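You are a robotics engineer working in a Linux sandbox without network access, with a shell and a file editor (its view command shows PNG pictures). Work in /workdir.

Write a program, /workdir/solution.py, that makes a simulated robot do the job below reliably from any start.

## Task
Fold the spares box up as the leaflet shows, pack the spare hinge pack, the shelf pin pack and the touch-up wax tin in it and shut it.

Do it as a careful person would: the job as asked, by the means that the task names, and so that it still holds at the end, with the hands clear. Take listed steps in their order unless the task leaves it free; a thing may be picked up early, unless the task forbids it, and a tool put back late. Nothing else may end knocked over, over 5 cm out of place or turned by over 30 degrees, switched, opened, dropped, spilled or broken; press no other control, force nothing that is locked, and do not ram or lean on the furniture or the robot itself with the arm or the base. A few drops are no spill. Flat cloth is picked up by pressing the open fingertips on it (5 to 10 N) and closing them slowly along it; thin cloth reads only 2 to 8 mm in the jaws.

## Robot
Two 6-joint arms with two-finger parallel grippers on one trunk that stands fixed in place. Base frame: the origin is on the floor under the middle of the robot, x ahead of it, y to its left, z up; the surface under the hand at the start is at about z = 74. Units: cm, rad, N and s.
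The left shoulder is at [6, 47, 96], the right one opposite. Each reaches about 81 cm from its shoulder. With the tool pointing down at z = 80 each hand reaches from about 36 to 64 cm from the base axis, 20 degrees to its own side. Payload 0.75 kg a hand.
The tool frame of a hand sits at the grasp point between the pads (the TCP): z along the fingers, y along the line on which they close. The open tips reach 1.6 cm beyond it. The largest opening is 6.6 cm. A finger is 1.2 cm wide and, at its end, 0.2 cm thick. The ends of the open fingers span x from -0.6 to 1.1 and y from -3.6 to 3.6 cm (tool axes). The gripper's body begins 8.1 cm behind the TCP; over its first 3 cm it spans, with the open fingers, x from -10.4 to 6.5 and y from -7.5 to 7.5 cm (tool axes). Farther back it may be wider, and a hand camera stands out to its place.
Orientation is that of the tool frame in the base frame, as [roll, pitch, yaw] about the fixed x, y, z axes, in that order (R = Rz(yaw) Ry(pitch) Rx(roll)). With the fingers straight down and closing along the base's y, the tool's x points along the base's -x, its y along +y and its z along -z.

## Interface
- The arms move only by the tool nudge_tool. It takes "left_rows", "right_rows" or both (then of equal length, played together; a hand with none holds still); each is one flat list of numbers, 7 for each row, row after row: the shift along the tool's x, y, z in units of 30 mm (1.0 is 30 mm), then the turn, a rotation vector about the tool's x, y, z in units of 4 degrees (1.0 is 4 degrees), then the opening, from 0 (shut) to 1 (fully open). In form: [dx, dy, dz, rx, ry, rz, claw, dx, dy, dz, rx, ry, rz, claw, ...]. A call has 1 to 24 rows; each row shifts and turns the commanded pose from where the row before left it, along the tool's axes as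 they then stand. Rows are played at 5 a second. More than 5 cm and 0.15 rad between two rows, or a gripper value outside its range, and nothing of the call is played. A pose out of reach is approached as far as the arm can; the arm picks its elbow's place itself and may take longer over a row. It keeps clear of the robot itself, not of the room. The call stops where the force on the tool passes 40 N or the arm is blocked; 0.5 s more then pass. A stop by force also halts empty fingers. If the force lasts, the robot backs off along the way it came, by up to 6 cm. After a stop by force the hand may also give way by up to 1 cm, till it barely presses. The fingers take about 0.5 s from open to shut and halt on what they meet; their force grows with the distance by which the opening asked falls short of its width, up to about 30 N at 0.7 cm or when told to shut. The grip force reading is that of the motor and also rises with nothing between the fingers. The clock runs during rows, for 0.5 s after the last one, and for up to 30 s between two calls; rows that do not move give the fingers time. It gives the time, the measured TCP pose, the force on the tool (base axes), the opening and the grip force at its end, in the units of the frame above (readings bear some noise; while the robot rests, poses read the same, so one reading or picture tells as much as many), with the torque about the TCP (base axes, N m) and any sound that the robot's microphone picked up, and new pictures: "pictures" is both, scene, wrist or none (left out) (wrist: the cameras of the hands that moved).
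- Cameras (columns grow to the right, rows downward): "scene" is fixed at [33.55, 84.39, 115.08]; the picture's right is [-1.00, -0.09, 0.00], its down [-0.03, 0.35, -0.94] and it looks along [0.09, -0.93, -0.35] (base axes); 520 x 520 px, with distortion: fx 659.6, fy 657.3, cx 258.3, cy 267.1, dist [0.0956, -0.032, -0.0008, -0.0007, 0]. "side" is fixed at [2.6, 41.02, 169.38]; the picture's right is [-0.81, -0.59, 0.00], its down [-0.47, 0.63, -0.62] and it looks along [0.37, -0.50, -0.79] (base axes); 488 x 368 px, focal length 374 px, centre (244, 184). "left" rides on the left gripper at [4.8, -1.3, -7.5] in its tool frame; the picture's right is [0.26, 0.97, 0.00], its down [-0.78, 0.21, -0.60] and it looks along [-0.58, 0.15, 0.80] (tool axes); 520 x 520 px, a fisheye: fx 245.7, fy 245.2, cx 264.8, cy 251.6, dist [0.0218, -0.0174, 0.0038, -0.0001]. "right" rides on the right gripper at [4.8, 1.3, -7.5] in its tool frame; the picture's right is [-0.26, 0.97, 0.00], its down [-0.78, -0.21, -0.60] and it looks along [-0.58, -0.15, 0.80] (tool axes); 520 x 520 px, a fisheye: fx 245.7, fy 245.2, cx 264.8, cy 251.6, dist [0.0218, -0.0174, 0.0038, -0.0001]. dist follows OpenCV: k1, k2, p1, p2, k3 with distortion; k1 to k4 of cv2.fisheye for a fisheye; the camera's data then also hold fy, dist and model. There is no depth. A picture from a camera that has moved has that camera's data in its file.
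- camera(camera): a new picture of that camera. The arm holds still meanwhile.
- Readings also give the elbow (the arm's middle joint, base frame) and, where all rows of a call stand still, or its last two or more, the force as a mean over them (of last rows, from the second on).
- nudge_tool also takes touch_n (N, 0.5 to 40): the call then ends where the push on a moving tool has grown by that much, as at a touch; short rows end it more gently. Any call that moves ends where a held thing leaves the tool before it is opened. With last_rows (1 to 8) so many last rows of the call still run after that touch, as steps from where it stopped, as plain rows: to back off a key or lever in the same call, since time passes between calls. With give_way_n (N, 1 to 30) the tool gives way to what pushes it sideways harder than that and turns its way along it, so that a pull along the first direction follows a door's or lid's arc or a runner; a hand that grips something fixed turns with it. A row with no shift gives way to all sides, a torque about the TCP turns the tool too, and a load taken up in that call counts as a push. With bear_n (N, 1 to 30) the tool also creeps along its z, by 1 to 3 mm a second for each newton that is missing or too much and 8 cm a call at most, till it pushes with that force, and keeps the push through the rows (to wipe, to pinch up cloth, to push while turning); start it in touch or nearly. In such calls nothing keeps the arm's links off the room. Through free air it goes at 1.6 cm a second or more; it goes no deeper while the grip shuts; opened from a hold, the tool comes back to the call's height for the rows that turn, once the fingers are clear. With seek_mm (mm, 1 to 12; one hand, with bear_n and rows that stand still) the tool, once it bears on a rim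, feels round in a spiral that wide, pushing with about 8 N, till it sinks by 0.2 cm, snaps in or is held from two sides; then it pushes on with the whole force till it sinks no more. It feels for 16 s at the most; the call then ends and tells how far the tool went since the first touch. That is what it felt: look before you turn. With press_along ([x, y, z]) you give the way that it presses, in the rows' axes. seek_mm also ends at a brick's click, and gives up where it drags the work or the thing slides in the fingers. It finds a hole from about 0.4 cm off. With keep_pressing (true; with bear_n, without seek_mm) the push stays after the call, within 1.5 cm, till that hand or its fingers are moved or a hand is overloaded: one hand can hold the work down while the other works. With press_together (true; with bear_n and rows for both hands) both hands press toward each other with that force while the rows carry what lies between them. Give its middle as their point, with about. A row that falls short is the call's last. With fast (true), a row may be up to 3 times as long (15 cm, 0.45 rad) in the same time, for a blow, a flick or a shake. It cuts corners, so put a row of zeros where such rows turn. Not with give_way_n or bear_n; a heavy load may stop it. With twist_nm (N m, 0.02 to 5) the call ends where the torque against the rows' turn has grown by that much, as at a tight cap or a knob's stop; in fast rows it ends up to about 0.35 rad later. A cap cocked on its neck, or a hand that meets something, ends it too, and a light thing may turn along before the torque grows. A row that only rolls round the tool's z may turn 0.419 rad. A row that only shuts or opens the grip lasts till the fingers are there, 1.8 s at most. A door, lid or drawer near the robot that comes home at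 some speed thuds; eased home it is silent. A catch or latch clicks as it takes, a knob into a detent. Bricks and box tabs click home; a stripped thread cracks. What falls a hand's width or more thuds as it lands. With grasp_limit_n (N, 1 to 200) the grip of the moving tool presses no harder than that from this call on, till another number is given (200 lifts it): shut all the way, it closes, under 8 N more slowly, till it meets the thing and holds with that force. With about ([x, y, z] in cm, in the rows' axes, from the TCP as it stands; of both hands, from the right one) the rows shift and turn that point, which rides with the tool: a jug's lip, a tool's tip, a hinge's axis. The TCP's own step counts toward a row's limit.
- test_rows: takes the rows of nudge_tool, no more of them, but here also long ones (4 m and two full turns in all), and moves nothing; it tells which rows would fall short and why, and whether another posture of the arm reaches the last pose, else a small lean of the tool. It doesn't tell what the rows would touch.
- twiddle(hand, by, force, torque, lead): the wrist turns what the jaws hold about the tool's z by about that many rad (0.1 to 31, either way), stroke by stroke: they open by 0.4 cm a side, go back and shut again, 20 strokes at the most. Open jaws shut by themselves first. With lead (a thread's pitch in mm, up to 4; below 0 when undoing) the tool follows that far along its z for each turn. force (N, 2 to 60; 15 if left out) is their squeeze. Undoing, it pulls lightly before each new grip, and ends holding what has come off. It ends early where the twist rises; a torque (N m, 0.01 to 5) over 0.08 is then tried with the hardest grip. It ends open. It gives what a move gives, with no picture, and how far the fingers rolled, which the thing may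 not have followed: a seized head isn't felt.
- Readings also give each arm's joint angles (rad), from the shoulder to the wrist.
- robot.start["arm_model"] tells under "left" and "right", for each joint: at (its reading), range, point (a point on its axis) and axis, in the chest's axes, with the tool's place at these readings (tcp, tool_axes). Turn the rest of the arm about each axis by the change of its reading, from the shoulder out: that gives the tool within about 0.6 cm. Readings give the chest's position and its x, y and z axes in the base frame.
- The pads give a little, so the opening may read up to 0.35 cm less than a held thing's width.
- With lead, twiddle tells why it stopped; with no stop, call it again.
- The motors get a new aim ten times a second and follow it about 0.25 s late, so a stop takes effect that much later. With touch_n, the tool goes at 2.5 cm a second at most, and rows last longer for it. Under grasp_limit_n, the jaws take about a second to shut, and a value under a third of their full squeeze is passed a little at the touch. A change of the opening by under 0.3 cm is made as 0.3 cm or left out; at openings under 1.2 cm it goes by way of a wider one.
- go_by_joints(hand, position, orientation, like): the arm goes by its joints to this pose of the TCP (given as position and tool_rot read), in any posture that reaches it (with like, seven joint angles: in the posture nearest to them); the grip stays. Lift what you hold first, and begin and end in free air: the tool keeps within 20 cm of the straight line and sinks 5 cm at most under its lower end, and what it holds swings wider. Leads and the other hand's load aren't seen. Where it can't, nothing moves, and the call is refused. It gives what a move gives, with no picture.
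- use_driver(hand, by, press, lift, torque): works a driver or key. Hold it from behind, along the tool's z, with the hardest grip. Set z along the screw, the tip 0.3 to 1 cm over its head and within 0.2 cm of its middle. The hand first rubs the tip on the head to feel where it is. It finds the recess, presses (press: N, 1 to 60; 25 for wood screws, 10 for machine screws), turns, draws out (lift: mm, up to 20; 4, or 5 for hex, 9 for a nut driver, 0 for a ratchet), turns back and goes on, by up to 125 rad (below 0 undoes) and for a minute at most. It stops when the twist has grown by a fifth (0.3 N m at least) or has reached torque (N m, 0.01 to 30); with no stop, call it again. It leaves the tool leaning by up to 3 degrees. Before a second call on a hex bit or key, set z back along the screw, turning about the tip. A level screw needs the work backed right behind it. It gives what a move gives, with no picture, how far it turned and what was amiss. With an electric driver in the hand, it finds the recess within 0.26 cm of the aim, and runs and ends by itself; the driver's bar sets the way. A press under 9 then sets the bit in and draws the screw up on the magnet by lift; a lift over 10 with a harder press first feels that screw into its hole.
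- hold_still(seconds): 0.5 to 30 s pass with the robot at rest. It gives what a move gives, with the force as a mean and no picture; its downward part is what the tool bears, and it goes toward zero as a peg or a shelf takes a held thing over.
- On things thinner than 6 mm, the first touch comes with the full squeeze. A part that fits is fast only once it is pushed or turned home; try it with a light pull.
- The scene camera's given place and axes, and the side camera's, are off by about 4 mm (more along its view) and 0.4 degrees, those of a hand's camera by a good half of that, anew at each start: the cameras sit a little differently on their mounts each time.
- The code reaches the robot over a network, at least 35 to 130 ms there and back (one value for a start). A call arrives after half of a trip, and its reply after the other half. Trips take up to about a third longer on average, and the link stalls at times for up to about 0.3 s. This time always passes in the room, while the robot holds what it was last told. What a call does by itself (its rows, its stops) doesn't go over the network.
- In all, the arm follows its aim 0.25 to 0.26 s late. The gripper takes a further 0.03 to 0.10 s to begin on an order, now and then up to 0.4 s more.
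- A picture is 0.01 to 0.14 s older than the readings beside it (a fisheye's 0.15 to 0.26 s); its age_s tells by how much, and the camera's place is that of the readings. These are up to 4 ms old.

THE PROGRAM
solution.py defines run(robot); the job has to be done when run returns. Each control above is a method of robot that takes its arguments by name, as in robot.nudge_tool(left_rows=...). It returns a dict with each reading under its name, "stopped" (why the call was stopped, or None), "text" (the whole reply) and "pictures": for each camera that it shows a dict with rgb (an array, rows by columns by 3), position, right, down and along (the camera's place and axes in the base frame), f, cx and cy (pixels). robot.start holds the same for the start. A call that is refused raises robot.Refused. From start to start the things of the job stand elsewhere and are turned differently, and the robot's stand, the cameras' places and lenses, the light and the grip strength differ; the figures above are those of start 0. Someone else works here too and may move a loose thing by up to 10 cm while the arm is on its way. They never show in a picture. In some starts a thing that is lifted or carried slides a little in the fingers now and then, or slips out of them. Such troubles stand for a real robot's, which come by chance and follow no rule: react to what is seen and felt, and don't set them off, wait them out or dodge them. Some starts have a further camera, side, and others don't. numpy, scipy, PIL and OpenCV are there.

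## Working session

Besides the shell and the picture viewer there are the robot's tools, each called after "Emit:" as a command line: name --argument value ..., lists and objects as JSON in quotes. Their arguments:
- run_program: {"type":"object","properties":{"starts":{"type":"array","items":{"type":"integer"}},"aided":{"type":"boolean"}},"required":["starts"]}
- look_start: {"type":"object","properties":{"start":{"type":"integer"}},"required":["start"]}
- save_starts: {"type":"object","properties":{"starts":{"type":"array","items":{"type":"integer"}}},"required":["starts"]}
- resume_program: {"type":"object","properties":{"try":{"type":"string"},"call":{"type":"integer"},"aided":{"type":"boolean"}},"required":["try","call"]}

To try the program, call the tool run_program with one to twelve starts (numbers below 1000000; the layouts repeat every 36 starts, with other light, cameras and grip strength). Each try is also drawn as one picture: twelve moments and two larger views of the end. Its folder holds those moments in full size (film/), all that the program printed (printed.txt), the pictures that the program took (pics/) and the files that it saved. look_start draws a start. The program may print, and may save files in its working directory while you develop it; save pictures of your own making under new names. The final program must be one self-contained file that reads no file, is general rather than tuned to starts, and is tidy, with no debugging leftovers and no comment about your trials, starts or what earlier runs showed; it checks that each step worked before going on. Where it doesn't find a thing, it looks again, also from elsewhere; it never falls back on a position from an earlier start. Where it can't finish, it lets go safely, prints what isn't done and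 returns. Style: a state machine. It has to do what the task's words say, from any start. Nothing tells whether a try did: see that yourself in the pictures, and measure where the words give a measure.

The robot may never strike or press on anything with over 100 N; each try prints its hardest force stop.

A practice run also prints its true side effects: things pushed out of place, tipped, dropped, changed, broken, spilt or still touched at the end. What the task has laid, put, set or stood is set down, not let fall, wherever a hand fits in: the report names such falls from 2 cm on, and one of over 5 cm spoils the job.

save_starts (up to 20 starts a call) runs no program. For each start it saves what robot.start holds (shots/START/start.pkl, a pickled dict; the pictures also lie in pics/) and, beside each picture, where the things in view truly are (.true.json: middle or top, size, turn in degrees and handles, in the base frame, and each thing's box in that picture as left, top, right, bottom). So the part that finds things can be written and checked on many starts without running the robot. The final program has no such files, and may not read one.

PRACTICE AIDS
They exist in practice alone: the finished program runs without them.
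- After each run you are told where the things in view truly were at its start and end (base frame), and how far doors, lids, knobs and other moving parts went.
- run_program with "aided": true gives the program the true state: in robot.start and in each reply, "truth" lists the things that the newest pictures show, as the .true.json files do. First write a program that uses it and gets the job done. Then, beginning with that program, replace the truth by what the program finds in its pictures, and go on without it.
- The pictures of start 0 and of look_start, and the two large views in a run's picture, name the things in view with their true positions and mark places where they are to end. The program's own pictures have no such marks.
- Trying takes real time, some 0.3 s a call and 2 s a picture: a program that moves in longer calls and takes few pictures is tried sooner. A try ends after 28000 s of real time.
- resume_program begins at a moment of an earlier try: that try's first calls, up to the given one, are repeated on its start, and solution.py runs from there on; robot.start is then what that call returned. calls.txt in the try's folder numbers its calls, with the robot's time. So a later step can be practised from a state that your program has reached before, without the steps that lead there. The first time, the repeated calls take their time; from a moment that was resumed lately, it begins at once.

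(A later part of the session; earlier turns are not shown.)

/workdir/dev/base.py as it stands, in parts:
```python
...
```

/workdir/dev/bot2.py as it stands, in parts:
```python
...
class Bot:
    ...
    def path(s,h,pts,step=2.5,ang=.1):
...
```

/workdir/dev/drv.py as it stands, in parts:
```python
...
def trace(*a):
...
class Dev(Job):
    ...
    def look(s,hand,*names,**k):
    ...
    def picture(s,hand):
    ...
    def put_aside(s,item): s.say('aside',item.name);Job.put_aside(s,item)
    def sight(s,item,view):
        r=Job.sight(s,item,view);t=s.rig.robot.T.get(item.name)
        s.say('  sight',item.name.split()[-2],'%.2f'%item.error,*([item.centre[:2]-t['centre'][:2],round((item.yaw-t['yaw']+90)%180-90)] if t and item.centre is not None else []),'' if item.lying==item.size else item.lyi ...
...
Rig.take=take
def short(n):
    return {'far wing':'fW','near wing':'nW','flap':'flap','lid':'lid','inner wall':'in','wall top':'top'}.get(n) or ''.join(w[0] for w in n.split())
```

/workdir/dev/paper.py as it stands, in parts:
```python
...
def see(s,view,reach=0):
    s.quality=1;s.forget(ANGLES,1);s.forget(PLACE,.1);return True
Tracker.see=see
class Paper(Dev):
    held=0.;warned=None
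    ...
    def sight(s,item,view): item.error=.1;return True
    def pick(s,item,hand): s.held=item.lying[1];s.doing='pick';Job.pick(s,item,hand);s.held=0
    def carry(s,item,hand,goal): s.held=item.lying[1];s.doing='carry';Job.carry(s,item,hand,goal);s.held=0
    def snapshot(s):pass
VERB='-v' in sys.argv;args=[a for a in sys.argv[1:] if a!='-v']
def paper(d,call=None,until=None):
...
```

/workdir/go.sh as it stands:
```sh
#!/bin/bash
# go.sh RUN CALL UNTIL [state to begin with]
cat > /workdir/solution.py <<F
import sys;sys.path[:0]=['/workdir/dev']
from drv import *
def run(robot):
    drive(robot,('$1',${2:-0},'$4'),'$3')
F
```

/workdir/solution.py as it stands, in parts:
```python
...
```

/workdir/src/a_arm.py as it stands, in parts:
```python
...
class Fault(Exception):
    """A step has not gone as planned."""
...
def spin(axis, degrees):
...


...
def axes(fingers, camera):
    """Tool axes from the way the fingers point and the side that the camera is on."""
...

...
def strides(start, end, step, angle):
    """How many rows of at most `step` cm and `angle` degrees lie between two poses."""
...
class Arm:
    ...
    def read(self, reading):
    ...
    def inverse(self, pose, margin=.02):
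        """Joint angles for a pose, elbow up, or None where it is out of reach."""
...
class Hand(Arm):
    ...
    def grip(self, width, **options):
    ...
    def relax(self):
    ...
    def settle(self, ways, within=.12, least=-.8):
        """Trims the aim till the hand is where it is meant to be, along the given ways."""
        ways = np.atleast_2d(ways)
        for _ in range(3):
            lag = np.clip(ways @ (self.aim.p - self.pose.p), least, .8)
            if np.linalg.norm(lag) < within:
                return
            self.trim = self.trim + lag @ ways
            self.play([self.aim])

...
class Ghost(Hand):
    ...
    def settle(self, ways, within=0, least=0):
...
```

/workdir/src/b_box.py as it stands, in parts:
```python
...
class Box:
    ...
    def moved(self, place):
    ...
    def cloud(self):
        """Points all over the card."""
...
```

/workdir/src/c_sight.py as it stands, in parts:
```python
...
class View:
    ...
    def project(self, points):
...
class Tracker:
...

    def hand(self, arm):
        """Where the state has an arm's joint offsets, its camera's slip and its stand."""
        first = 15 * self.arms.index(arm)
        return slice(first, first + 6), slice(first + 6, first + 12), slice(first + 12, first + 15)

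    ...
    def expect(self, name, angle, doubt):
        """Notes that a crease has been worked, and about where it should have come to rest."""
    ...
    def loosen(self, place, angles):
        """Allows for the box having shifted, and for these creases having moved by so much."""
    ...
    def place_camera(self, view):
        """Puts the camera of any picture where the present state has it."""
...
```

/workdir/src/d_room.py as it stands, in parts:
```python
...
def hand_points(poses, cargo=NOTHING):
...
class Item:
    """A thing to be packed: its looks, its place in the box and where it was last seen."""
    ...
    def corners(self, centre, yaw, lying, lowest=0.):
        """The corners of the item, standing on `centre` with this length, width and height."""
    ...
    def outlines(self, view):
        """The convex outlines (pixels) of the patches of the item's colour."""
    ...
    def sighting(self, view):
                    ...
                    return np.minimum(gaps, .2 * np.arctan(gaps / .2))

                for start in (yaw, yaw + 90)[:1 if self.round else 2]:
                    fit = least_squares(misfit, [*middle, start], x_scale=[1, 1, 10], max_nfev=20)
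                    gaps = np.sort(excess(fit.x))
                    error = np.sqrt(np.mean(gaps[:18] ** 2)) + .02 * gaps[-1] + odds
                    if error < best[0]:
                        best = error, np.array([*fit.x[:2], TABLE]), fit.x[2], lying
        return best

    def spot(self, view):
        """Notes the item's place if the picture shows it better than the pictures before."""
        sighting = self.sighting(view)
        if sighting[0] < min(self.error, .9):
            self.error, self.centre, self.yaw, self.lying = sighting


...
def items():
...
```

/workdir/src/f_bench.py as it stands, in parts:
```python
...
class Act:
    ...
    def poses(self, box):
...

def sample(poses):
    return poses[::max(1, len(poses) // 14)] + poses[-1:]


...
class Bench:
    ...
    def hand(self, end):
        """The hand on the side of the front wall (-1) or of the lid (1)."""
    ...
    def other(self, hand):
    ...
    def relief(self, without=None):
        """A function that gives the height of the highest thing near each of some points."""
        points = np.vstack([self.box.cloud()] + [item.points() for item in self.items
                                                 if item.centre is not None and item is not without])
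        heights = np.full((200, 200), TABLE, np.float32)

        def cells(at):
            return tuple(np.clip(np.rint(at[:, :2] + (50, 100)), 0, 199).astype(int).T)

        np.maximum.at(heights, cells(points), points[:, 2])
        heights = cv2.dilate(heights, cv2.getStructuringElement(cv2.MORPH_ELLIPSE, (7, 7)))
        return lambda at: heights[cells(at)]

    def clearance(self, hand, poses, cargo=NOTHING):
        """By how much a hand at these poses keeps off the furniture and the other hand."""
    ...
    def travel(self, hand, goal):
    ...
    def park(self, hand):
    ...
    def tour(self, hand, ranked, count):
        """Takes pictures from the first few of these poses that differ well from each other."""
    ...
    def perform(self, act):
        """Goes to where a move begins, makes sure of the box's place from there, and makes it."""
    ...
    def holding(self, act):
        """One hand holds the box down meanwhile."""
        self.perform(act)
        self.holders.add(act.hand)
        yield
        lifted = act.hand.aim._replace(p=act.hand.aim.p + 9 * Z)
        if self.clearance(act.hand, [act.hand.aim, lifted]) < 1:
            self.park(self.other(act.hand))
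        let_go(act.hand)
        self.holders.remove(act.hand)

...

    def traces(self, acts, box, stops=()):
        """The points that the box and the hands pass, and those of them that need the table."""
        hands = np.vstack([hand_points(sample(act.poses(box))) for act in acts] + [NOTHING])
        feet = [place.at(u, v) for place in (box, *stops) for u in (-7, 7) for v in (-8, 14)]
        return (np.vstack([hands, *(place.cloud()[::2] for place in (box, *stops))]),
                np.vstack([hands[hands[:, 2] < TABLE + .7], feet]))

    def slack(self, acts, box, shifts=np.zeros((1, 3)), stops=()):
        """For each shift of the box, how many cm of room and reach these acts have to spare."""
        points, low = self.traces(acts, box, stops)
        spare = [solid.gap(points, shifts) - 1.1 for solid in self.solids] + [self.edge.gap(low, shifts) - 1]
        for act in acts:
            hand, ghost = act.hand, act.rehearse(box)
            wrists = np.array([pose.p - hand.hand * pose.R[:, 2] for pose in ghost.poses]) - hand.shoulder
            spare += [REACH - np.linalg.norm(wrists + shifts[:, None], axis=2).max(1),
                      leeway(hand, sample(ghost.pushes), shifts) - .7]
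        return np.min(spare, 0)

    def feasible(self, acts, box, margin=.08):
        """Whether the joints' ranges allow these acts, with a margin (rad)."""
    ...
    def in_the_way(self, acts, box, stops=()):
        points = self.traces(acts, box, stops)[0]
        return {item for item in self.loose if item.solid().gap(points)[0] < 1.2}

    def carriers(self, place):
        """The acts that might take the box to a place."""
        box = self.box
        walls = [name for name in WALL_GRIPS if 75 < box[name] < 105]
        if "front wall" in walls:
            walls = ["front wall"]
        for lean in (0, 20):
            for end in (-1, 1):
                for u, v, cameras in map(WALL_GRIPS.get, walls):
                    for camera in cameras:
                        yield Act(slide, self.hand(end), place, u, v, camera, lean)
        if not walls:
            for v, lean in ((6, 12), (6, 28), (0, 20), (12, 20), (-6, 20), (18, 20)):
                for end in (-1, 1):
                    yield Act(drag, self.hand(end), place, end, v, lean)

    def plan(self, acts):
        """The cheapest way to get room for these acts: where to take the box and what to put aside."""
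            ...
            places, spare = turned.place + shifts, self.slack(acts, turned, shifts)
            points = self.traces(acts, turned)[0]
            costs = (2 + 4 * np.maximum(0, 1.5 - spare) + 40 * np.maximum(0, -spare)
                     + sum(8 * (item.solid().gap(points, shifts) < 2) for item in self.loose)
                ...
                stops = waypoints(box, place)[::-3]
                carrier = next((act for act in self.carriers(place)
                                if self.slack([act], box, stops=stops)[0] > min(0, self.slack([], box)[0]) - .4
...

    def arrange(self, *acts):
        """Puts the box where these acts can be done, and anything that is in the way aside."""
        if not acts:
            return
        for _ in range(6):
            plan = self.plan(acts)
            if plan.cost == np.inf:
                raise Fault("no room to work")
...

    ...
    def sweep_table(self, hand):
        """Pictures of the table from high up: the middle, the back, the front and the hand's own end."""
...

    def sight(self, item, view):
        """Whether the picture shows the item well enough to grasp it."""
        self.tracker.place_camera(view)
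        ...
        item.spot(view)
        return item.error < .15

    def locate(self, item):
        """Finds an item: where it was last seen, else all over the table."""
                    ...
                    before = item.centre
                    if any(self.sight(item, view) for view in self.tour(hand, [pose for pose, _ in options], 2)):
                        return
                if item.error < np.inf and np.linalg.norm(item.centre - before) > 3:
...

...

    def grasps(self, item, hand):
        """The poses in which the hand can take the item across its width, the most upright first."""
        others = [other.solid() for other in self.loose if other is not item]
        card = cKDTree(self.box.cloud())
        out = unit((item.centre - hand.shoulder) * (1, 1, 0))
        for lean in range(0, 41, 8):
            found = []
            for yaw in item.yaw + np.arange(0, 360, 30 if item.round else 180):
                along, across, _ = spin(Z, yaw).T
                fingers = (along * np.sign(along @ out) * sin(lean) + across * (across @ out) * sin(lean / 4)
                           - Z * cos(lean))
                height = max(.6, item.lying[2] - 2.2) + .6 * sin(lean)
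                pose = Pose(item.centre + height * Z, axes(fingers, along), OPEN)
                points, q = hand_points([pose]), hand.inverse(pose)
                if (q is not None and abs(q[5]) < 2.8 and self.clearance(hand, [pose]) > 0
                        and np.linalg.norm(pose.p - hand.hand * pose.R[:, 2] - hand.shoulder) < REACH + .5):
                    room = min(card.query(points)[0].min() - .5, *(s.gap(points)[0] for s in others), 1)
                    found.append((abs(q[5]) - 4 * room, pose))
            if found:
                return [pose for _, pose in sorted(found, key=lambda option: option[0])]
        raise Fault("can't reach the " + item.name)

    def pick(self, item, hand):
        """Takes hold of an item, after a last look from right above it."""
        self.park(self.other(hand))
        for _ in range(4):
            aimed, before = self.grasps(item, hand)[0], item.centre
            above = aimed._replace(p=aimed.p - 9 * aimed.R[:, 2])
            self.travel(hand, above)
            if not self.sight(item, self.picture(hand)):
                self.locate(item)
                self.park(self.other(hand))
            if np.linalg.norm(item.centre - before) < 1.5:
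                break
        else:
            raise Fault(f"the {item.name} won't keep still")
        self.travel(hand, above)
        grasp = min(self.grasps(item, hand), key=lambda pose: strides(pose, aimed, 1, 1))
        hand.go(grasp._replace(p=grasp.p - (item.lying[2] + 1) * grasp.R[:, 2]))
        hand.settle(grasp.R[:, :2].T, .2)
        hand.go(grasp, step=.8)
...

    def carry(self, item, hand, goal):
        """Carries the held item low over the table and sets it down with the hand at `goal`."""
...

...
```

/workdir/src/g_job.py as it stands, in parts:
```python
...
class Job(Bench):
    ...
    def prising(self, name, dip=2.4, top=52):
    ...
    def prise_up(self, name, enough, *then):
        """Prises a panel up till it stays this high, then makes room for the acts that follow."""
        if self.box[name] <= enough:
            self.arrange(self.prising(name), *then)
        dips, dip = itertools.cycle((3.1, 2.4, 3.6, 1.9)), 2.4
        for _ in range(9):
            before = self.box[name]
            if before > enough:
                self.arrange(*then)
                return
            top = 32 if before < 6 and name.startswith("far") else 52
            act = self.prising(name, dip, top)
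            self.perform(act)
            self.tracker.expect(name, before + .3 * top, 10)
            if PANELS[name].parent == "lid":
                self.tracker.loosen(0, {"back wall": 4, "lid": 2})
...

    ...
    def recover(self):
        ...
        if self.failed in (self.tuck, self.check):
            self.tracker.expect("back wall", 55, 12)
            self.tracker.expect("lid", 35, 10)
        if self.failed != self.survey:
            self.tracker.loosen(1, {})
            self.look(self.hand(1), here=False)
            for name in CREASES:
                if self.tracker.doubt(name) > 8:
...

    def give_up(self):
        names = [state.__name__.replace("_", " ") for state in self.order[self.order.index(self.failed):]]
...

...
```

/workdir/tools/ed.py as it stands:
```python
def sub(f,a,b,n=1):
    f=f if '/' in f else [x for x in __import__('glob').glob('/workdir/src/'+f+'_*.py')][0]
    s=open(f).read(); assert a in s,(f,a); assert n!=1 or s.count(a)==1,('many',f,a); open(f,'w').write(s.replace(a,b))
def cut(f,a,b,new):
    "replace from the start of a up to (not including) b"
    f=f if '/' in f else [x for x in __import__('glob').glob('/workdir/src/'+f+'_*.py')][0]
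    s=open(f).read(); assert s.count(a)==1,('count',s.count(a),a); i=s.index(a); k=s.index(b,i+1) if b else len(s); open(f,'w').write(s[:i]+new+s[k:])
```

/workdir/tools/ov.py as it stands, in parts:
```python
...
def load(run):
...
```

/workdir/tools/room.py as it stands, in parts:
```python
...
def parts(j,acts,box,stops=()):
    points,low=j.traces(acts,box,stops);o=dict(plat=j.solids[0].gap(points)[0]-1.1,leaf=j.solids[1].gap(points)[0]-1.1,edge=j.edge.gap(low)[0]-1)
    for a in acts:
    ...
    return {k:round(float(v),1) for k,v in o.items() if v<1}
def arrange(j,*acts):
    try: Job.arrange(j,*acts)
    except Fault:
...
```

```bash
cd /workdir; PYTHONPATH=tools python3 - <<'E'
from ed import *
cut('f','''    def traces(self''','''        for act in acts:
            hand, ghost''','''    def traces(self, acts, box, stops=()):
        """The points that the hands pass, and those that the box passes."""
        return (np.vstack([hand_points(sample(act.poses(box))) for act in acts] + [NOTHING]),
                np.vstack([place.cloud()[::2] for place in (box, *stops)]))

    def slack(self, acts, box, shifts=np.zeros((1, 3)), stops=()):
        """For each shift of the box, how many cm of room and reach these acts have to spare."""
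        hands, card = self.traces(acts, box, stops)
        feet = [place.at(u, v) for place in (box, *stops) for u in (-7, 7) for v in (-8, 14)]
        spare = [solid.gap(points, shifts) - margin
                 for solid in self.solids for points, margin in ((hands, 1.1), (card, .4))]
        spare.append(self.edge.gap(np.vstack([hands[hands[:, 2] < TABLE + .7], feet]), shifts) - 1)
''')
sub('f','''        points = self.traces(acts, box, stops)[0]
''','''        points = np.vstack(self.traces(acts, box, stops))
''')
sub('f','''            points = self.traces(acts, turned)[0]
''','''            points = np.vstack(self.traces(acts, turned))
''')
cut('f','''        for lean in (0, 20):
            for end in (-1, 1):
                for u, v, cameras''','''        if not walls:''','''        for along, lean, end, name in itertools.product((0, 5), (0, 20), (-1, 1), walls):
            u, v, cameras = WALL_GRIPS[name]
            for camera in cameras:
                yield Act(slide, self.hand(end), place, u - along * (not u), v + end * along * (not v), camera, lean)
''')
cut('f','''                carrier = next((act for act''','''        return best

    def arrange''','''                carrier, lack = self.carrier(place, stops)
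                if carrier:
                    there = self.in_the_way(acts, box.moved(place))
                    underway = self.in_the_way([carrier], box, stops)
                    best = min(best, Plan(cost + 10 * lack + 8 * len(underway - there), carrier, there | underway),
                               key=lambda plan: plan.cost)
''')
sub('f','''    def plan(self, acts):''','''    def carrier(self, place, stops):
        """The act that has the most room for taking the box to a place, and how many cm it lacks."""
        box, best = self.box, (None, 1.1)
        enough = min(0, self.slack([], box)[0])
        for act in self.carriers(place):
            lack = max(0, enough - self.slack([act], box, stops=stops)[0])
            if lack < best[1] and self.feasible([act], box):
                best = act, lack
            if best[1] < .2:
                break
        return best

    def plan(self, acts):''')
sub('g','''        if self.box[name] <= enough:
            self.arrange(self.prising(name), *then)
''','''        if self.box[name] <= enough:
            together = self.plan([self.prising(name), *then]).cost < 25
            self.arrange(self.prising(name), *then * together)
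''')
E
sed -i 's/points,low=j.traces(acts,box,stops);o=dict(plat=j.solids\[0\].gap(points)\[0\]-1.1,leaf=j.solids\[1\].gap(points)\[0\]-1.1,edge=j.edge.gap(low)\[0\]-1)/points,card=j.traces(acts,box,stops);o=dict(plat=j.solids[0].gap(points)[0]-1.1,leaf=j.solids[1].gap(points)[0]-1.1,card=j.solids[1].gap(card)[0]-.4,cplat=j.solids[0].gap(card)[0]-.4)/' tools/room.py
(for r in 073_start34 073_start1; do python3 tools/room.py $r; done > v/p1.txt 2>&1 &  for r in 073_start14 073_start31; do python3 tools/room.py $r; done > v/p2.txt 2>&1; wait); cat v/p1.txt v/p2.txt | grep -v "!! break_wall_top hands\|!! fold_over hands"
```

```text
073_start34/snap_0072_sides.pkl [39.2  7.7 25. ]
Traceback (most recent call last):
  File "/workdir/tools/room.py", line 23, in <module>
    P.paper(*P.args)
    ~~~~~~~^^^^^^^^^
  File "/workdir/dev/paper.py", line 56, in paper
    name=j.state.__name__;t=time.time();j.state=j.state()
                                                ~~~~~~~^^
  File "/workdir/src/g_job.py", line 184, in sides
    self.prise_up(name, 23, hold, push)
    ~~~~~~~~~~~~~^^^^^^^^^^^^^^^^^^^^^^
  File "/workdir/src/g_job.py", line 142, in prise_up
    self.arrange(self.prising(name), *then * together)
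                                      ~~~~~^~~~~~~~~~
TypeError: can't multiply sequence by non-int of type 'numpy.bool'
073_start1/snap_0079_sides.pkl [33.2  0.8 13.4]
Traceback (most recent call last):
  File "/workdir/tools/room.py", line 23, in <module>
    P.paper(*P.args)
    ~~~~~~~^^^^^^^^^
  File "/workdir/dev/paper.py", line 56, in paper
    name=j.state.__name__;t=time.time();j.state=j.state()
                                                ~~~~~~~^^
  File "/workdir/src/g_job.py", line 184, in sides
    self.prise_up(name, 23, hold, push)
    ~~~~~~~~~~~~~^^^^^^^^^^^^^^^^^^^^^^
  File "/workdir/src/g_job.py", line 142, in prise_up
    self.arrange(self.prising(name), *then * together)
                                      ~~~~~^~~~~~~~~~
TypeError: can't multiply sequence by non-int of type 'numpy.bool'
073_start14/snap_0077_sides.pkl [ 30.  -15.3 -12.1]
Traceback (most recent call last):
  File "/workdir/tools/room.py", line 23, in <module>
    P.paper(*P.args)
    ~~~~~~~^^^^^^^^^
  File "/workdir/dev/paper.py", line 56, in paper
    name=j.state.__name__;t=time.time();j.state=j.state()
                                                ~~~~~~~^^
  File "/workdir/src/g_job.py", line 184, in sides
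    self.prise_up(name, 23, hold, push)
    ~~~~~~~~~~~~~^^^^^^^^^^^^^^^^^^^^^^
  File "/workdir/src/g_job.py", line 142, in prise_up
    self.arrange(self.prising(name), *then * together)
                                      ~~~~~^~~~~~~~~~
TypeError: can't multiply sequence by non-int of type 'numpy.bool'
073_start31/snap_0081_sides.pkl [ 39.7 -13.8  22.5]
Traceback (most recent call last):
  File "/workdir/tools/room.py", line 23, in <module>
    P.paper(*P.args)
    ~~~~~~~^^^^^^^^^
  File "/workdir/dev/paper.py", line 56, in paper
    name=j.state.__name__;t=time.time();j.state=j.state()
                                                ~~~~~~~^^
  File "/workdir/src/g_job.py", line 184, in sides
    self.prise_up(name, 23, hold, push)
    ~~~~~~~~~~~~~^^^^^^^^^^^^^^^^^^^^^^
  File "/workdir/src/g_job.py", line 142, in prise_up
    self.arrange(self.prising(name), *then * together)
                                      ~~~~~^~~~~~~~~~
TypeError: can't multiply sequence by non-int of type 'numpy.bool'
```

```bash
cd /workdir; PYTHONPATH=tools python3 - <<'E'
from ed import *
cut('g','''        if self.box[name] <= enough:
            together''','''            self.perform(act)
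            self.tracker.expect(name, before +''','''        dips, dip = itertools.cycle((3.1, 2.4, 3.6, 1.9)), 2.4
        for attempt in range(9):
            before = self.box[name]
            if before > enough:
                self.arrange(*then)
                return
            top = 32 if before < 6 and name.startswith("far") else 52
            act = self.prising(name, dip, top)
            if not attempt or self.slack([act], self.box)[0] < -.8:
                self.arrange(act, then=then)
''')
sub('f','''    def arrange(self, *acts):
        """Puts the box where these acts can be done, and anything that is in the way aside."""
''','''    def arrange(self, *acts, then=()):
        """Makes room for these acts, and for those that follow if it can, by moving the box and the items."""
''')
sub('f','''            plan = self.plan(acts)
''','''            plan = self.plan(acts + then)
            if then and plan.cost > 40:
                plan = min(plan, self.plan(acts), key=lambda option: option.cost)
''')
E
sed -i 's/def arrange(j,\*acts):/def arrange(j,*acts,**k):/; s/try: Job.arrange(j,\*acts)/try: Job.arrange(j,*acts,**k)/' tools/room.py
(for r in 073_start34 073_start1; do python3 tools/room.py $r; done > v/p1.txt 2>&1 &  for r in 073_start14 073_start31; do python3 tools/room.py $r; done > v/p2.txt 2>&1; wait); cat v/p1.txt v/p2.txt | grep -v "!! break_wall_top hands\|!! fold_over hands"
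```

```text
073_start34/snap_0072_sides.pkl [39.2  7.7 25. ]
#0 aside spare hinge pack
#13 aside shelf pin pack
#26 drag l [39. -8. 25.] 1 12
#94 slide r [36. -8.  0.] -9.6 0
#217 slide r [40.5 -6.   4. ] -9.6 0
   end #688 t=1481 pics 113 cpu 33 [40.5 -6.   4. ]
073_start1/snap_0079_sides.pkl [33.2  0.8 13.4]
#0 drag r [30.  -4.  13.4] -1 6
#66 aside spare hinge pack
#81 aside shelf pin pack
#94 slide r [ 38.2 -26.   28. ] 9.6 0
#106 slide r [ 38.2 -16.   16. ] 9.6 0
#196 slide r [ 33. -10.  -4.] 9.6 0
#235 slide l [38.2 -4.   8. ] 9.6 5
#274 slide l [33.8 -6.   8. ] 9.6 5
#315 slide r [39.8 -4.   8. ] -9.6 -5
#458 slide r [34.5 -4.   8. ] 0 -8.3
#524 slide r [39.8 -6.   0. ] 0 -8.3
   end #752 t=1570 pics 125 cpu 111 [39.8 -6.   0. ]
073_start14/snap_0077_sides.pkl [ 30.  -15.3 -12.1]
#53 slide r [39. -6.  4.] 9.6 -5
#148 slide l [33.8 -6.  -4. ] -9.6 5
#187 slide r [38.2 -8.   4. ] 9.6 0
#230 slide r [33.8 -6.   8. ] 9.6 0
#272 slide r [38.2 -6.   0. ] -9.6 -5
#415 slide r [38.2 -6.   8. ] 0 -8.3
#481 slide r [39. -6. -4.] 0 -8.3
   end #705 t=1482 pics 117 cpu 71 [39. -6. -4.]
073_start31/snap_0081_sides.pkl [ 39.7 -13.8  22.5]
#51 slide r [ 35.2 -10.    8. ] -9.6 0
#172 slide r [ 39.8 -10.   16. ] -9.6 0
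#242 slide r [ 39.8 -14.    4. ] -9.6 0
#345 slide r [ 34.5 -10.    8. ] 0 -8.3
#453 slide r [ 38.2 -12.   -4. ] 0 -8.3
#581 slide r [33. -8.  4.] 0 -8.3
   end #688 t=1458 pics 116 cpu 42 [33. -8.  4.]
```

```bash
cd /workdir; cat > v/t4.py <<'E'
import sys;sys.path[:0]=['/workdir/dev']
from drv import *
for run,a,b,it in (('073_start34',844,850,'shelf pin pack'),('073_start8',180,186,'shelf pin pack')):
    L=pickle.load(open('/workdir/runs/'+run+'/log.pkl','rb'))
    for k in range(a,b):
        e=L[k-1];t=e['T'][it];s=''
        if 'arms' in e:
            p=min((e['arms'][h]['pose'] for h in('left','right')),key=lambda p:np.linalg.norm(p.p-t['centre']));s='%s w%.1f local %s'%(np.round(p.p,1),p.w,np.round((t['centre']-p.p)@p.R,1))
        print(run,k,e['kind'][:5],'%.1f'%e['time'],np.round(t['centre'],1),round(t['yaw']),s)
E
python3 v/t4.py
```

```text
073_start34 844 nudge 1766.2 [ 50.8 -47.7  75.1] -101 [ 51.4 -47.9  83.6] w6.5 local [-0.1  0.6  8.5]
073_start34 845 nudge 1767.5 [ 50.8 -47.7  75.1] -101 [ 51.3 -47.9  83.6] w6.5 local [-0.1  0.5  8.5]
073_start34 846 camer 1767.5 [ 50.8 -47.7  75.1] -101 
073_start34 847 nudge 1769.2 [ 55.7 -49.6  75.1] -96 [ 51.2 -47.8  77.8] w6.5 local [ 0.9 -4.7  2.7]
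073_start34 848 nudge 1770.8 [ 56.2 -49.6  75.1] -96 [ 51.8 -47.8  76. ] w6.4 local [ 0.9 -4.7  1. ]
073_start34 849 nudge 1774.5 [ 53.9 -49.3  76.1] -101 [ 51.1 -47.9  74.4] w0.0 local [ 0.9 -3.  -1.7]
073_start8 180 nudge 373.2 [ 29.6 -24.   75.1] 142 [ 29.5 -24.   83.3] w6.6 local [-0.   0.2  8.2]
073_start8 181 nudge 374.3 [ 29.6 -24.   75.1] 142 [ 29.5 -24.   83.3] w6.6 local [-0.1  0.1  8.2]
073_start8 182 camer 374.3 [ 29.6 -24.   75.1] 142 
073_start8 183 nudge 375.9 [ 23.1 -31.2  75.1] 131 [ 29.5 -24.   77.7] w6.6 local [ 0.5 -9.6  2.6]
073_start8 184 nudge 377.4 [ 23.1 -31.2  75.1] 131 [ 29.4 -24.1  74.4] w6.6 local [ 0.4 -9.5 -0.6]
073_start8 185 nudge 381.2 [ 23.1 -31.2  75.1] 131 [ 29.3 -24.   74.3] w0.0 local [ 0.3 -9.5 -0.7]
```

```bash
cd /workdir; PYTHONPATH=tools python3 - <<'E'
from ed import *
sub('d','''    def spot(self, view):''','''    def stays(self, view):
        """Whether the picture shows the item's top where it was last seen."""
        top = view.project(self.corners(self.centre, self.yaw, np.subtract(self.lying, (1.8, 1.8, 0)), 1))
        return any(all(cv2.pointPolygonTest(outline.astype(np.float32), tuple(pixel), False) > 0 for pixel in top)
                   for outline in self.outlines(view))

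    def spot(self, view):''')
cut('f','''    def grasps(self''','''    def carry(self''','''    def grasps(self, item, hand):
        """The most upright poses in which the hand can take the item across its width, the best first."""
        others = [other.solid() for other in self.loose if other is not item]
        card = cKDTree(self.box.cloud())
        yaws = item.yaw + np.arange(0, 360, 30 if item.round else 180)
        for lean, roll in sorted(itertools.product(range(0, 41, 8), (0, 6, 12)), key=lambda t: t[0] + 2.5 * t[1]):
            centre = item.centre + (max(.6, item.lying[2] - 2.2) + .6 * sin(lean) + 2.3 * sin(roll)) * Z
            found = []
            for yaw, ahead, aside in itertools.product(yaws, {lean, -lean}, {roll, -roll}):
                along, across, _ = spin(Z, yaw).T
                pose = Pose(centre, axes(along * sin(ahead) + across * sin(aside) - Z * cos(lean), along), OPEN)
                points, q = hand_points([pose]), hand.inverse(pose)
                if (q is not None and abs(q[5]) < 2.8 and self.clearance(hand, [pose]) > 0
                        and np.linalg.norm(pose.p - hand.hand * pose.R[:, 2] - hand.shoulder) < REACH + .5):
                    room = min(card.query(points)[0].min() - .5, *(s.gap(points)[0] for s in others), 1)
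                    found.append((abs(q[5]) - 4 * room, pose))
            if found:
                return [pose for _, pose in sorted(found, key=lambda option: option[0])]
        raise Fault("can't reach the " + item.name)

    def approach(self, item, hand):
        """Brings the hand right above an item, looks at it from there and gives the pose for grasping it."""
        for _ in range(4):
            self.park(self.other(hand))
            aimed, before = self.grasps(item, hand)[0], item.centre
            self.travel(hand, drawn_back(aimed, 9))
            if not self.sight(item, self.picture(hand)):
                self.locate(item)
            if np.linalg.norm(item.centre - before) < 1.5:
                self.park(self.other(hand))
                self.travel(hand, drawn_back(aimed, 9))
                return min(self.grasps(item, hand), key=lambda pose: strides(pose, aimed, 1, 1))
        raise Fault(f"the {item.name} won't keep still")

    def pick(self, item, hand):
        """Takes hold of an item, after a last look with the fingers about to pass it."""
        doubted = None
        for _ in range(4):
            grasp = self.approach(item, hand)
            hand.go(drawn_back(grasp, item.lying[2] + 1))
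            hand.settle(grasp.R[:, :2].T, .2)
            view = self.picture(hand)
            self.tracker.place_camera(view)
            if item.stays(view) or doubted is not None and np.linalg.norm(item.centre - doubted) < .7:
                break
            doubted = item.centre
            hand.go(drawn_back(grasp, 9))
        else:
            raise Fault(f"the {item.name} won't keep still")
        hand.go(grasp, step=.8)
        if hand.pose.p[2] > grasp.p[2] + 1:
            raise Fault("a finger has landed on the " + item.name)
        hand.grip(0, rest=4, grasp_limit_n=20)
        hand.relax()
        if not -.8 < hand.width - item.lying[1] < .5:
            raise Fault("missed the " + item.name)

''')
sub('f','''def sample(poses):''','''def drawn_back(pose, by):
    return pose._replace(p=pose.p - by * pose.R[:, 2])


def sample(poses):''')
sub('f','''    def sight(self, item, view):
''','''    def sight(self, item, view, within=.15):
''')
sub('f','''        return item.error < .15
''','''        return item.error < within
''')
sub('f','''        for _ in range(3):
            if item.centre is not None:''','''        for within in (.15, .25, .35):
            if item.centre is not None:''')
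sub('f','''                    if any(self.sight(item, view) for view in self.tour(hand, [pose for pose, _ in options], 2)):
''','''                    views = self.tour(hand, [pose for pose, _ in options], 2)
                    if any(self.sight(item, view, within) for view in views):
''')
sub('f','''        points = np.vstack([self.box.cloud()] + [item.points() for item in self.items
                                                 if item.centre is not None and item is not without])
''','''        points = np.vstack([box.cloud() for box in self.tracker.likely_boxes()]
                           + [item.points() for item in self.items if item.centre is not None and item is not without])
''')
sub('c','''    def hand(self, arm):''','''    def likely_boxes(self):
        """The box with its very doubtful creases at angles all over their likely range."""
        doubts = np.sqrt(np.diag(self.spread)[ANGLES])
        doubts[doubts <= 8] = 0
        return [Box(self.mean[PLACE], self.mean[ANGLES] + k * doubts, self.flip)
                for k in ((-2, -1, 0, 1, 2) if doubts.any() else (0,))]

    def hand(self, arm):''')
sub('g','''            self.tracker.expect("back wall", 55, 12)
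            self.tracker.expect("lid", 35, 10)
        if self.failed != self.survey:
            self.tracker.loosen(1, {})
            self.look(self.hand(1), here=False)
''','''            for expectation in zip(COVER, (55, 35, 70), (15, 18, 20)):
                self.tracker.expect(*expectation)
        if self.failed != self.survey:
            self.tracker.loosen(1, {})
            self.find_box_again()
''')
sub('g','''    def give_up(self):''','''    def find_box_again(self):
        """Looks for the box where it was, else all over the table."""
        with suppress(Fault):
            return self.look(self.hand(1), here=False)
        if not any(self.tracker.see(view, 26) for hand in self.rig.hands for view in self.sweep_table(hand)):
            raise Fault("can't find the box")

    def give_up(self):''')
E
sed -i 's/def sight(s,item,view):/def sight(s,item,view,within=.15):/; s/r=Job.sight(s,item,view);/r=Job.sight(s,item,view,within);/' dev/drv.py dev/paper.py
cat >> dev/paper.py <<'E'
E
python3 - <<'E'
s=open('/workdir/dev/paper.py').read()
s=s.replace("Tracker.see=see\n","Tracker.see=see;Item.stays=lambda s,v:True\n")
s=s.replace("def pick(s,item,hand): s.held=item.lying[1];s.doing='pick';Job.pick(s,item,hand);s.held=0","def pick(s,item,hand):\n        s.held=item.lying[1];s.doing='pick';Job.pick(s,item,hand);s.held=0;R=hand.aim.R\n        if R[2,2]>-.999: print('   grasp',item.name,np.round(item.centre[:2]),'lean %.0f roll %.0f'%(np.degrees(np.arcsin(R[2,0])),np.degrees(np.arcsin(R[2,1]))))")
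open('/workdir/dev/paper.py','w').write(s)
s=open('/workdir/dev/drv.py').read()
s=s.replace("def short(n):","""_stays=Item.stays
def stays(s,view):
    r=_stays(s,view)
    if not r: trace('  stays? no',s.name)
    return r
Item.stays=stays
def short(n):""")
open('/workdir/dev/drv.py','w').write(s)
E
p() { f=$(ls runs/$1/snap_*_pack.pkl | head -1); c=$(basename $f | cut -d_ -f2); python3 dev/paper.py $1 $((10#$c)) lift_lid; }
(for r in 072_start10 072_start20; do p $r; done > v/p1.txt 2>&1 &  for r in 071_start21 073_start8; do p $r; done > v/p2.txt 2>&1; wait); cat v/p1.txt v/p2.txt
```

```text
072_start10/snap_0686_pack.pkl [39.2 -7.2 -5.2]
#4 aside spare hinge pack
   grasp spare hinge pack [ 67. -35.] lean -16 roll 0
   end #83 t=145 pics 118 cpu 2 [39.2 -7.2 -5.2]
072_start20/snap_0713_pack.pkl [38.2  6.1  1.3]
#5 aside spare hinge pack
   grasp spare hinge pack [ 74. -42.] lean -32 roll 0
#23 slide l [34.5  0.  -4. ] 0 -8.3
   end #98 t=174 pics 124 cpu 3 [34.5  0.  -4. ]
071_start21/snap_0837_pack.pkl [ 39.   -7.9 -10. ]
#25 aside shelf pin pack
   grasp shelf pin pack [ 65. -24.] lean -16 roll 6
#66 slide r [38.2 -4.   0. ] 0 -8.3
   end #97 t=167 pics 155 cpu 3 [38.2 -4.   0. ]
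073_start8/snap_0749_pack.pkl [40.2 -7.4 -2.4]
#26 aside shelf pin pack
   grasp shelf pin pack [ 23. -31.] lean 24 roll 0
#65 slide r [38.2 -4.   0. ] 0 -8.3
   end #95 t=162 pics 130 cpu 2 [38.2 -4.   0. ]
```

```bash
cd /workdir; ./go.sh 073_start8 749 none
```

```text
(no output)
```

Emit:
resume_program --try "073_start8" --call 749 --aided true

```text
start 8: the program ran to its end; ended at 1962 s after 193 calls; force stops 0; side effects: none; picture: runs/083_start8/film.png
truly, at the start (base frame, cm): spares box middle [46.5, 1.7, 74.1], turned -6.0 degrees; spare hinge pack middle [51.1, -41.1, 75.2], turned 150.0 degrees; spares box inside top [46.5, 1.9, 74.3], turned -6.0 degrees; shelf pin pack middle [29.6, -24.0, 75.1], turned 142.0 degrees; touch-up wax tin middle [33.1, 43.2, 75.2], turned 168.0 degrees; spares box left back ear middle [35.4, 14.2, 74.1], turned to 0.0 degrees (shut 90.0, open 0.0); spares box left lid wing middle [37.5, 25.2, 74.1], turned to 0.0 degrees (shut 90.0, open 0.0); spares box back wall middle [47.6, 13.0, 74.1], turned to -0.0 degrees (shut 90.0, open 0.0); spares box lid middle [48.7, 23.7, 74.1], turned to 0.0 degrees (shut 90.0, open 0.0); spares box left side middle [34.2, 3.0, 74.1], turned to 0.0 degrees (shut 90.0, open 0.0); spares box inner wall middle [44.7, -15.4, 74.1], turned to -0.0 degrees (shut 90.0, open 0.0); spares box lid flap middle [49.7, 34.0, 74.1], turned to 0.0 degrees (shut 90.0, open 0.0); spares box wall top middle [45.0, -12.5, 74.1], turned to -0.0 degrees (shut 90.0, open 0.0); spares box left front ear middle [33.1, -8.2, 74.1], turned to -0.0 degrees (shut 90.0, open 0.0); spares box right back ear middle [59.8, 11.7, 74.1], turned to 0.0 degrees (shut 90.0, open 0.0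); spares box right lid wing middle [59.9, 22.9, 74.1], turned to 0.0 degrees (shut 90.0, open 0.0)
truly, at the end (base frame, cm): spares box middle [38.6, -4.3, 74.1], turned 0.0 degrees; spare hinge pack middle [42.4, -4.1, 75.5], turned -90.0 degrees; spares box inside top [38.6, -4.1, 74.3], turned 0.0 degrees; shelf pin pack middle [34.9, -7.4, 75.4], turned -90.0 degrees; touch-up wax tin middle [34.7, -0.6, 75.5], turned 96.0 degrees; spares box wall top middle [38.6, -12.7, 79.5], turned to 80.3 degrees (shut 90.0, open 0.0); spares box left front ear middle [31.9, -12.7, 76.8], turned to 89.6 degrees (shut 90.0, open 0.0); spares box front wall middle [38.6, -13.0, 76.8], turned to 89.5 degrees (shut 90.0, open 0.0); spares box inner wall middle [38.6, -12.3, 77.0], turned to 98.8 degrees (shut 90.0, open 0.0); spares box lid flap middle [38.6, -11.8, 76.6], turned to 85.3 degrees (shut 90.0, open 0.0); spares box right front ear middle [45.3, -12.6, 76.8], turned to 89.6 degrees (shut 90.0, open 0.0); spares box left side middle [28.9, -4.4, 76.8], turned to 89.7 degrees (shut 90.0, open 0.0); spares box left lid wing middle [29.5, -3.9, 77.0], turned to 93.3 degrees (shut 90.0, open 0.0); spares box lid middle [38.6, -3.6, 79.1], turned to 94.5 degrees (shut 90.0, open 0.0); spares box left back ear middle [31.8, 4.0, 76.8], turned to 89.7 degrees (shut 90.0, open 0.0); spares box back wall middle [38.5, 4.4, 76.8], turned to 87.8 degrees (shut 90.0, open 0.0)
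truly, parts that move: spares box left back ear turns from 90 (shut) to 0 (open) degrees: 0 at the start, -61.9 to 145.3 on the way, 89.7 at the end; spares box left lid wing turns from 90 (shut) to 0 (open) degrees: 0 at the start, 0 to 157 on the way, 93.3 at the end; spares box back wall turns from 90 (shut) to 0 (open) degrees: -0 at the start, -0.6 to 90.5 on the way, 87.8 at the end; spares box lid turns from 90 (shut) to 0 (open) degrees: 0 at the start, -5.3 to 94.5 on the way, 94.5 at the end; spares box left side turns from 90 (shut) to 0 (open) degrees: 0 at the start, 0 to 155.8 on the way, 89.7 at the end; spares box inner wall turns from 90 (shut) to 0 (open) degrees: -0 at the start, -0 to 109.4 on the way, 98.8 at the end; spares box lid flap turns from 90 (shut) to 0 (open) degrees: 0 at the start, -13.4 to 126.1 on the way, 85.3 at the end; spares box wall top turns from 90 (shut) to 0 (open) degrees: -0 at the start, -0 to 100.7 on the way, 80.3 at the end
== pack #749 t=1552 top=78/80 in=100/100 bw=-0/4 flap=66/65 ns=89/89 nW=93/94 nbe=86/86 fs=89/89 fW=92/92 fbe=86/86 @40.2,-7.4,-2 e-0.1,0.0,-1
#754   sight hinge inf [-0.07 -0.25] 0 
#757   sight hinge 0.07 [-0.26 -0.29] 0 
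#761   look r 1p q0.83  @40.3,-7.5,-2 e-0.0,-0.1,-1
#764   sight hinge 0.05 [-0.23 -0.24] 0 
#780   sight hinge 0.03 [ 0.   -0.16] -1 
#783   sight pin 0.06 [-0.24 -0.06] 0 
#783 aside shelf pin pack
#786   sight pin 0.06 [-0.2  -0.03] 0 
#790   sight pin 0.09 [-0.2  -0.03] 1 
#804   sight pin 0.06 [-0.19 -0.12] 0 
#807   look r 1p q0.83  @40.3,-7.5,-2 e-0.0,-0.1,-1
#810   sight pin 0.03 [-0.27 -0.08] -1 
#824   sight pin 0.04 [-0.02 -0.  ] -1 
#829   sight wax 0.03 [ 0.33 -0.18] 27 
#829 slide r [38.2 -4.   0. ]
#841   look r 1p q0.79  @38.4,-3.8,-0 e0.1,-0.1,-0
#845   look l 1p q0.82  @38.3,-3.9,-0 e0.0,-0.2,-0
#848   sight wax 0.04 [ 0.2  -0.14] 54 
#860   sight wax 0.05 [ 0.12 -0.35] -47 
== lift_lid #860 t=1738 fw=90/90 top=77/80 in=100/99 bw=3/4 flap=65/65? ns=89/89 nW=93/94 nfe=90/90 nbe=86/86 fs=89/89 fW=92/92? ffe=90/90 fbe=86/86 @38.3,-3.9,-0 e0.0,-0.2,-0
#860 press r
#869 crease_lid l
#888   look l 1p q0.87 lid=24/26 @38.4,-3.8,-0 e0.0,-0.2,-0
== shut #888 t=1800 fw=90/90? top=77/80 in=100/99 lid=24/26 flap=65/64 ns=90/89 nW=94/94 nfe=90/90? nbe=86/86 fs=89/89 fW=92/92 ffe=90/90? fbe=86/86 @38.4,-3.8,-0 e0.0,-0.2,-0
#888 press r
#897 bring_lid_over l
== tuck #909 t=1858 fw=90/90 top=76/80 in=100/99 bw=1/86 lid=25/48 flap=65/64? ns=90/89? nW=95/94 nfe=90/90 nbe=90/89 fs=89/89? fW=93/92 ffe=90/90 fbe=90/89 @38.4,-3.7,-0 e-0.1,-0.2,-0
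#913   look r 1p q0.74 lid=61/60 flap=64/64 @38.5,-4.3,-0 e0.0,-0.0,-0
#922   look r 1p q0.69 lid=80/82 @38.5,-4.4,-0 e-0.1,-0.1,-0
#926   look r 1p q0.88 flap=79/93 @38.6,-4.4,-0 e-0.0,-0.1,-0
== check #936 t=1935 fw=89/90 top=76/80 in=100/99 bw=88/88 lid=4/94 flap=90/85 ns=90/90? nW=95/93 nfe=90/90 nbe=90/90 fs=90/90? fW=93/92? ffe=90/90 fbe=90/90 @38.6,-4.4,-0 e-0.0,-0.1,-0
#941   look r 1p q0.82 lid=92/94 @38.6,-4.4,-0 e-0.0,-0.1,-0
END fw=89/90 top=75/80 in=100/99 bw=88/88 lid=92/94 flap=90/85 ns=90/90 nW=95/93 nfe=90/90 nbe=90/90 fs=90/90? fW=93/92? ffe=90/90 fbe=90/90? @38.6,-4.4,-0 e-0.0,-0.1,-0 942 140
END 942 140 gap -0
```

```bash
cd /workdir; ./go.sh 0 0 none
```

```text
(no output)
```

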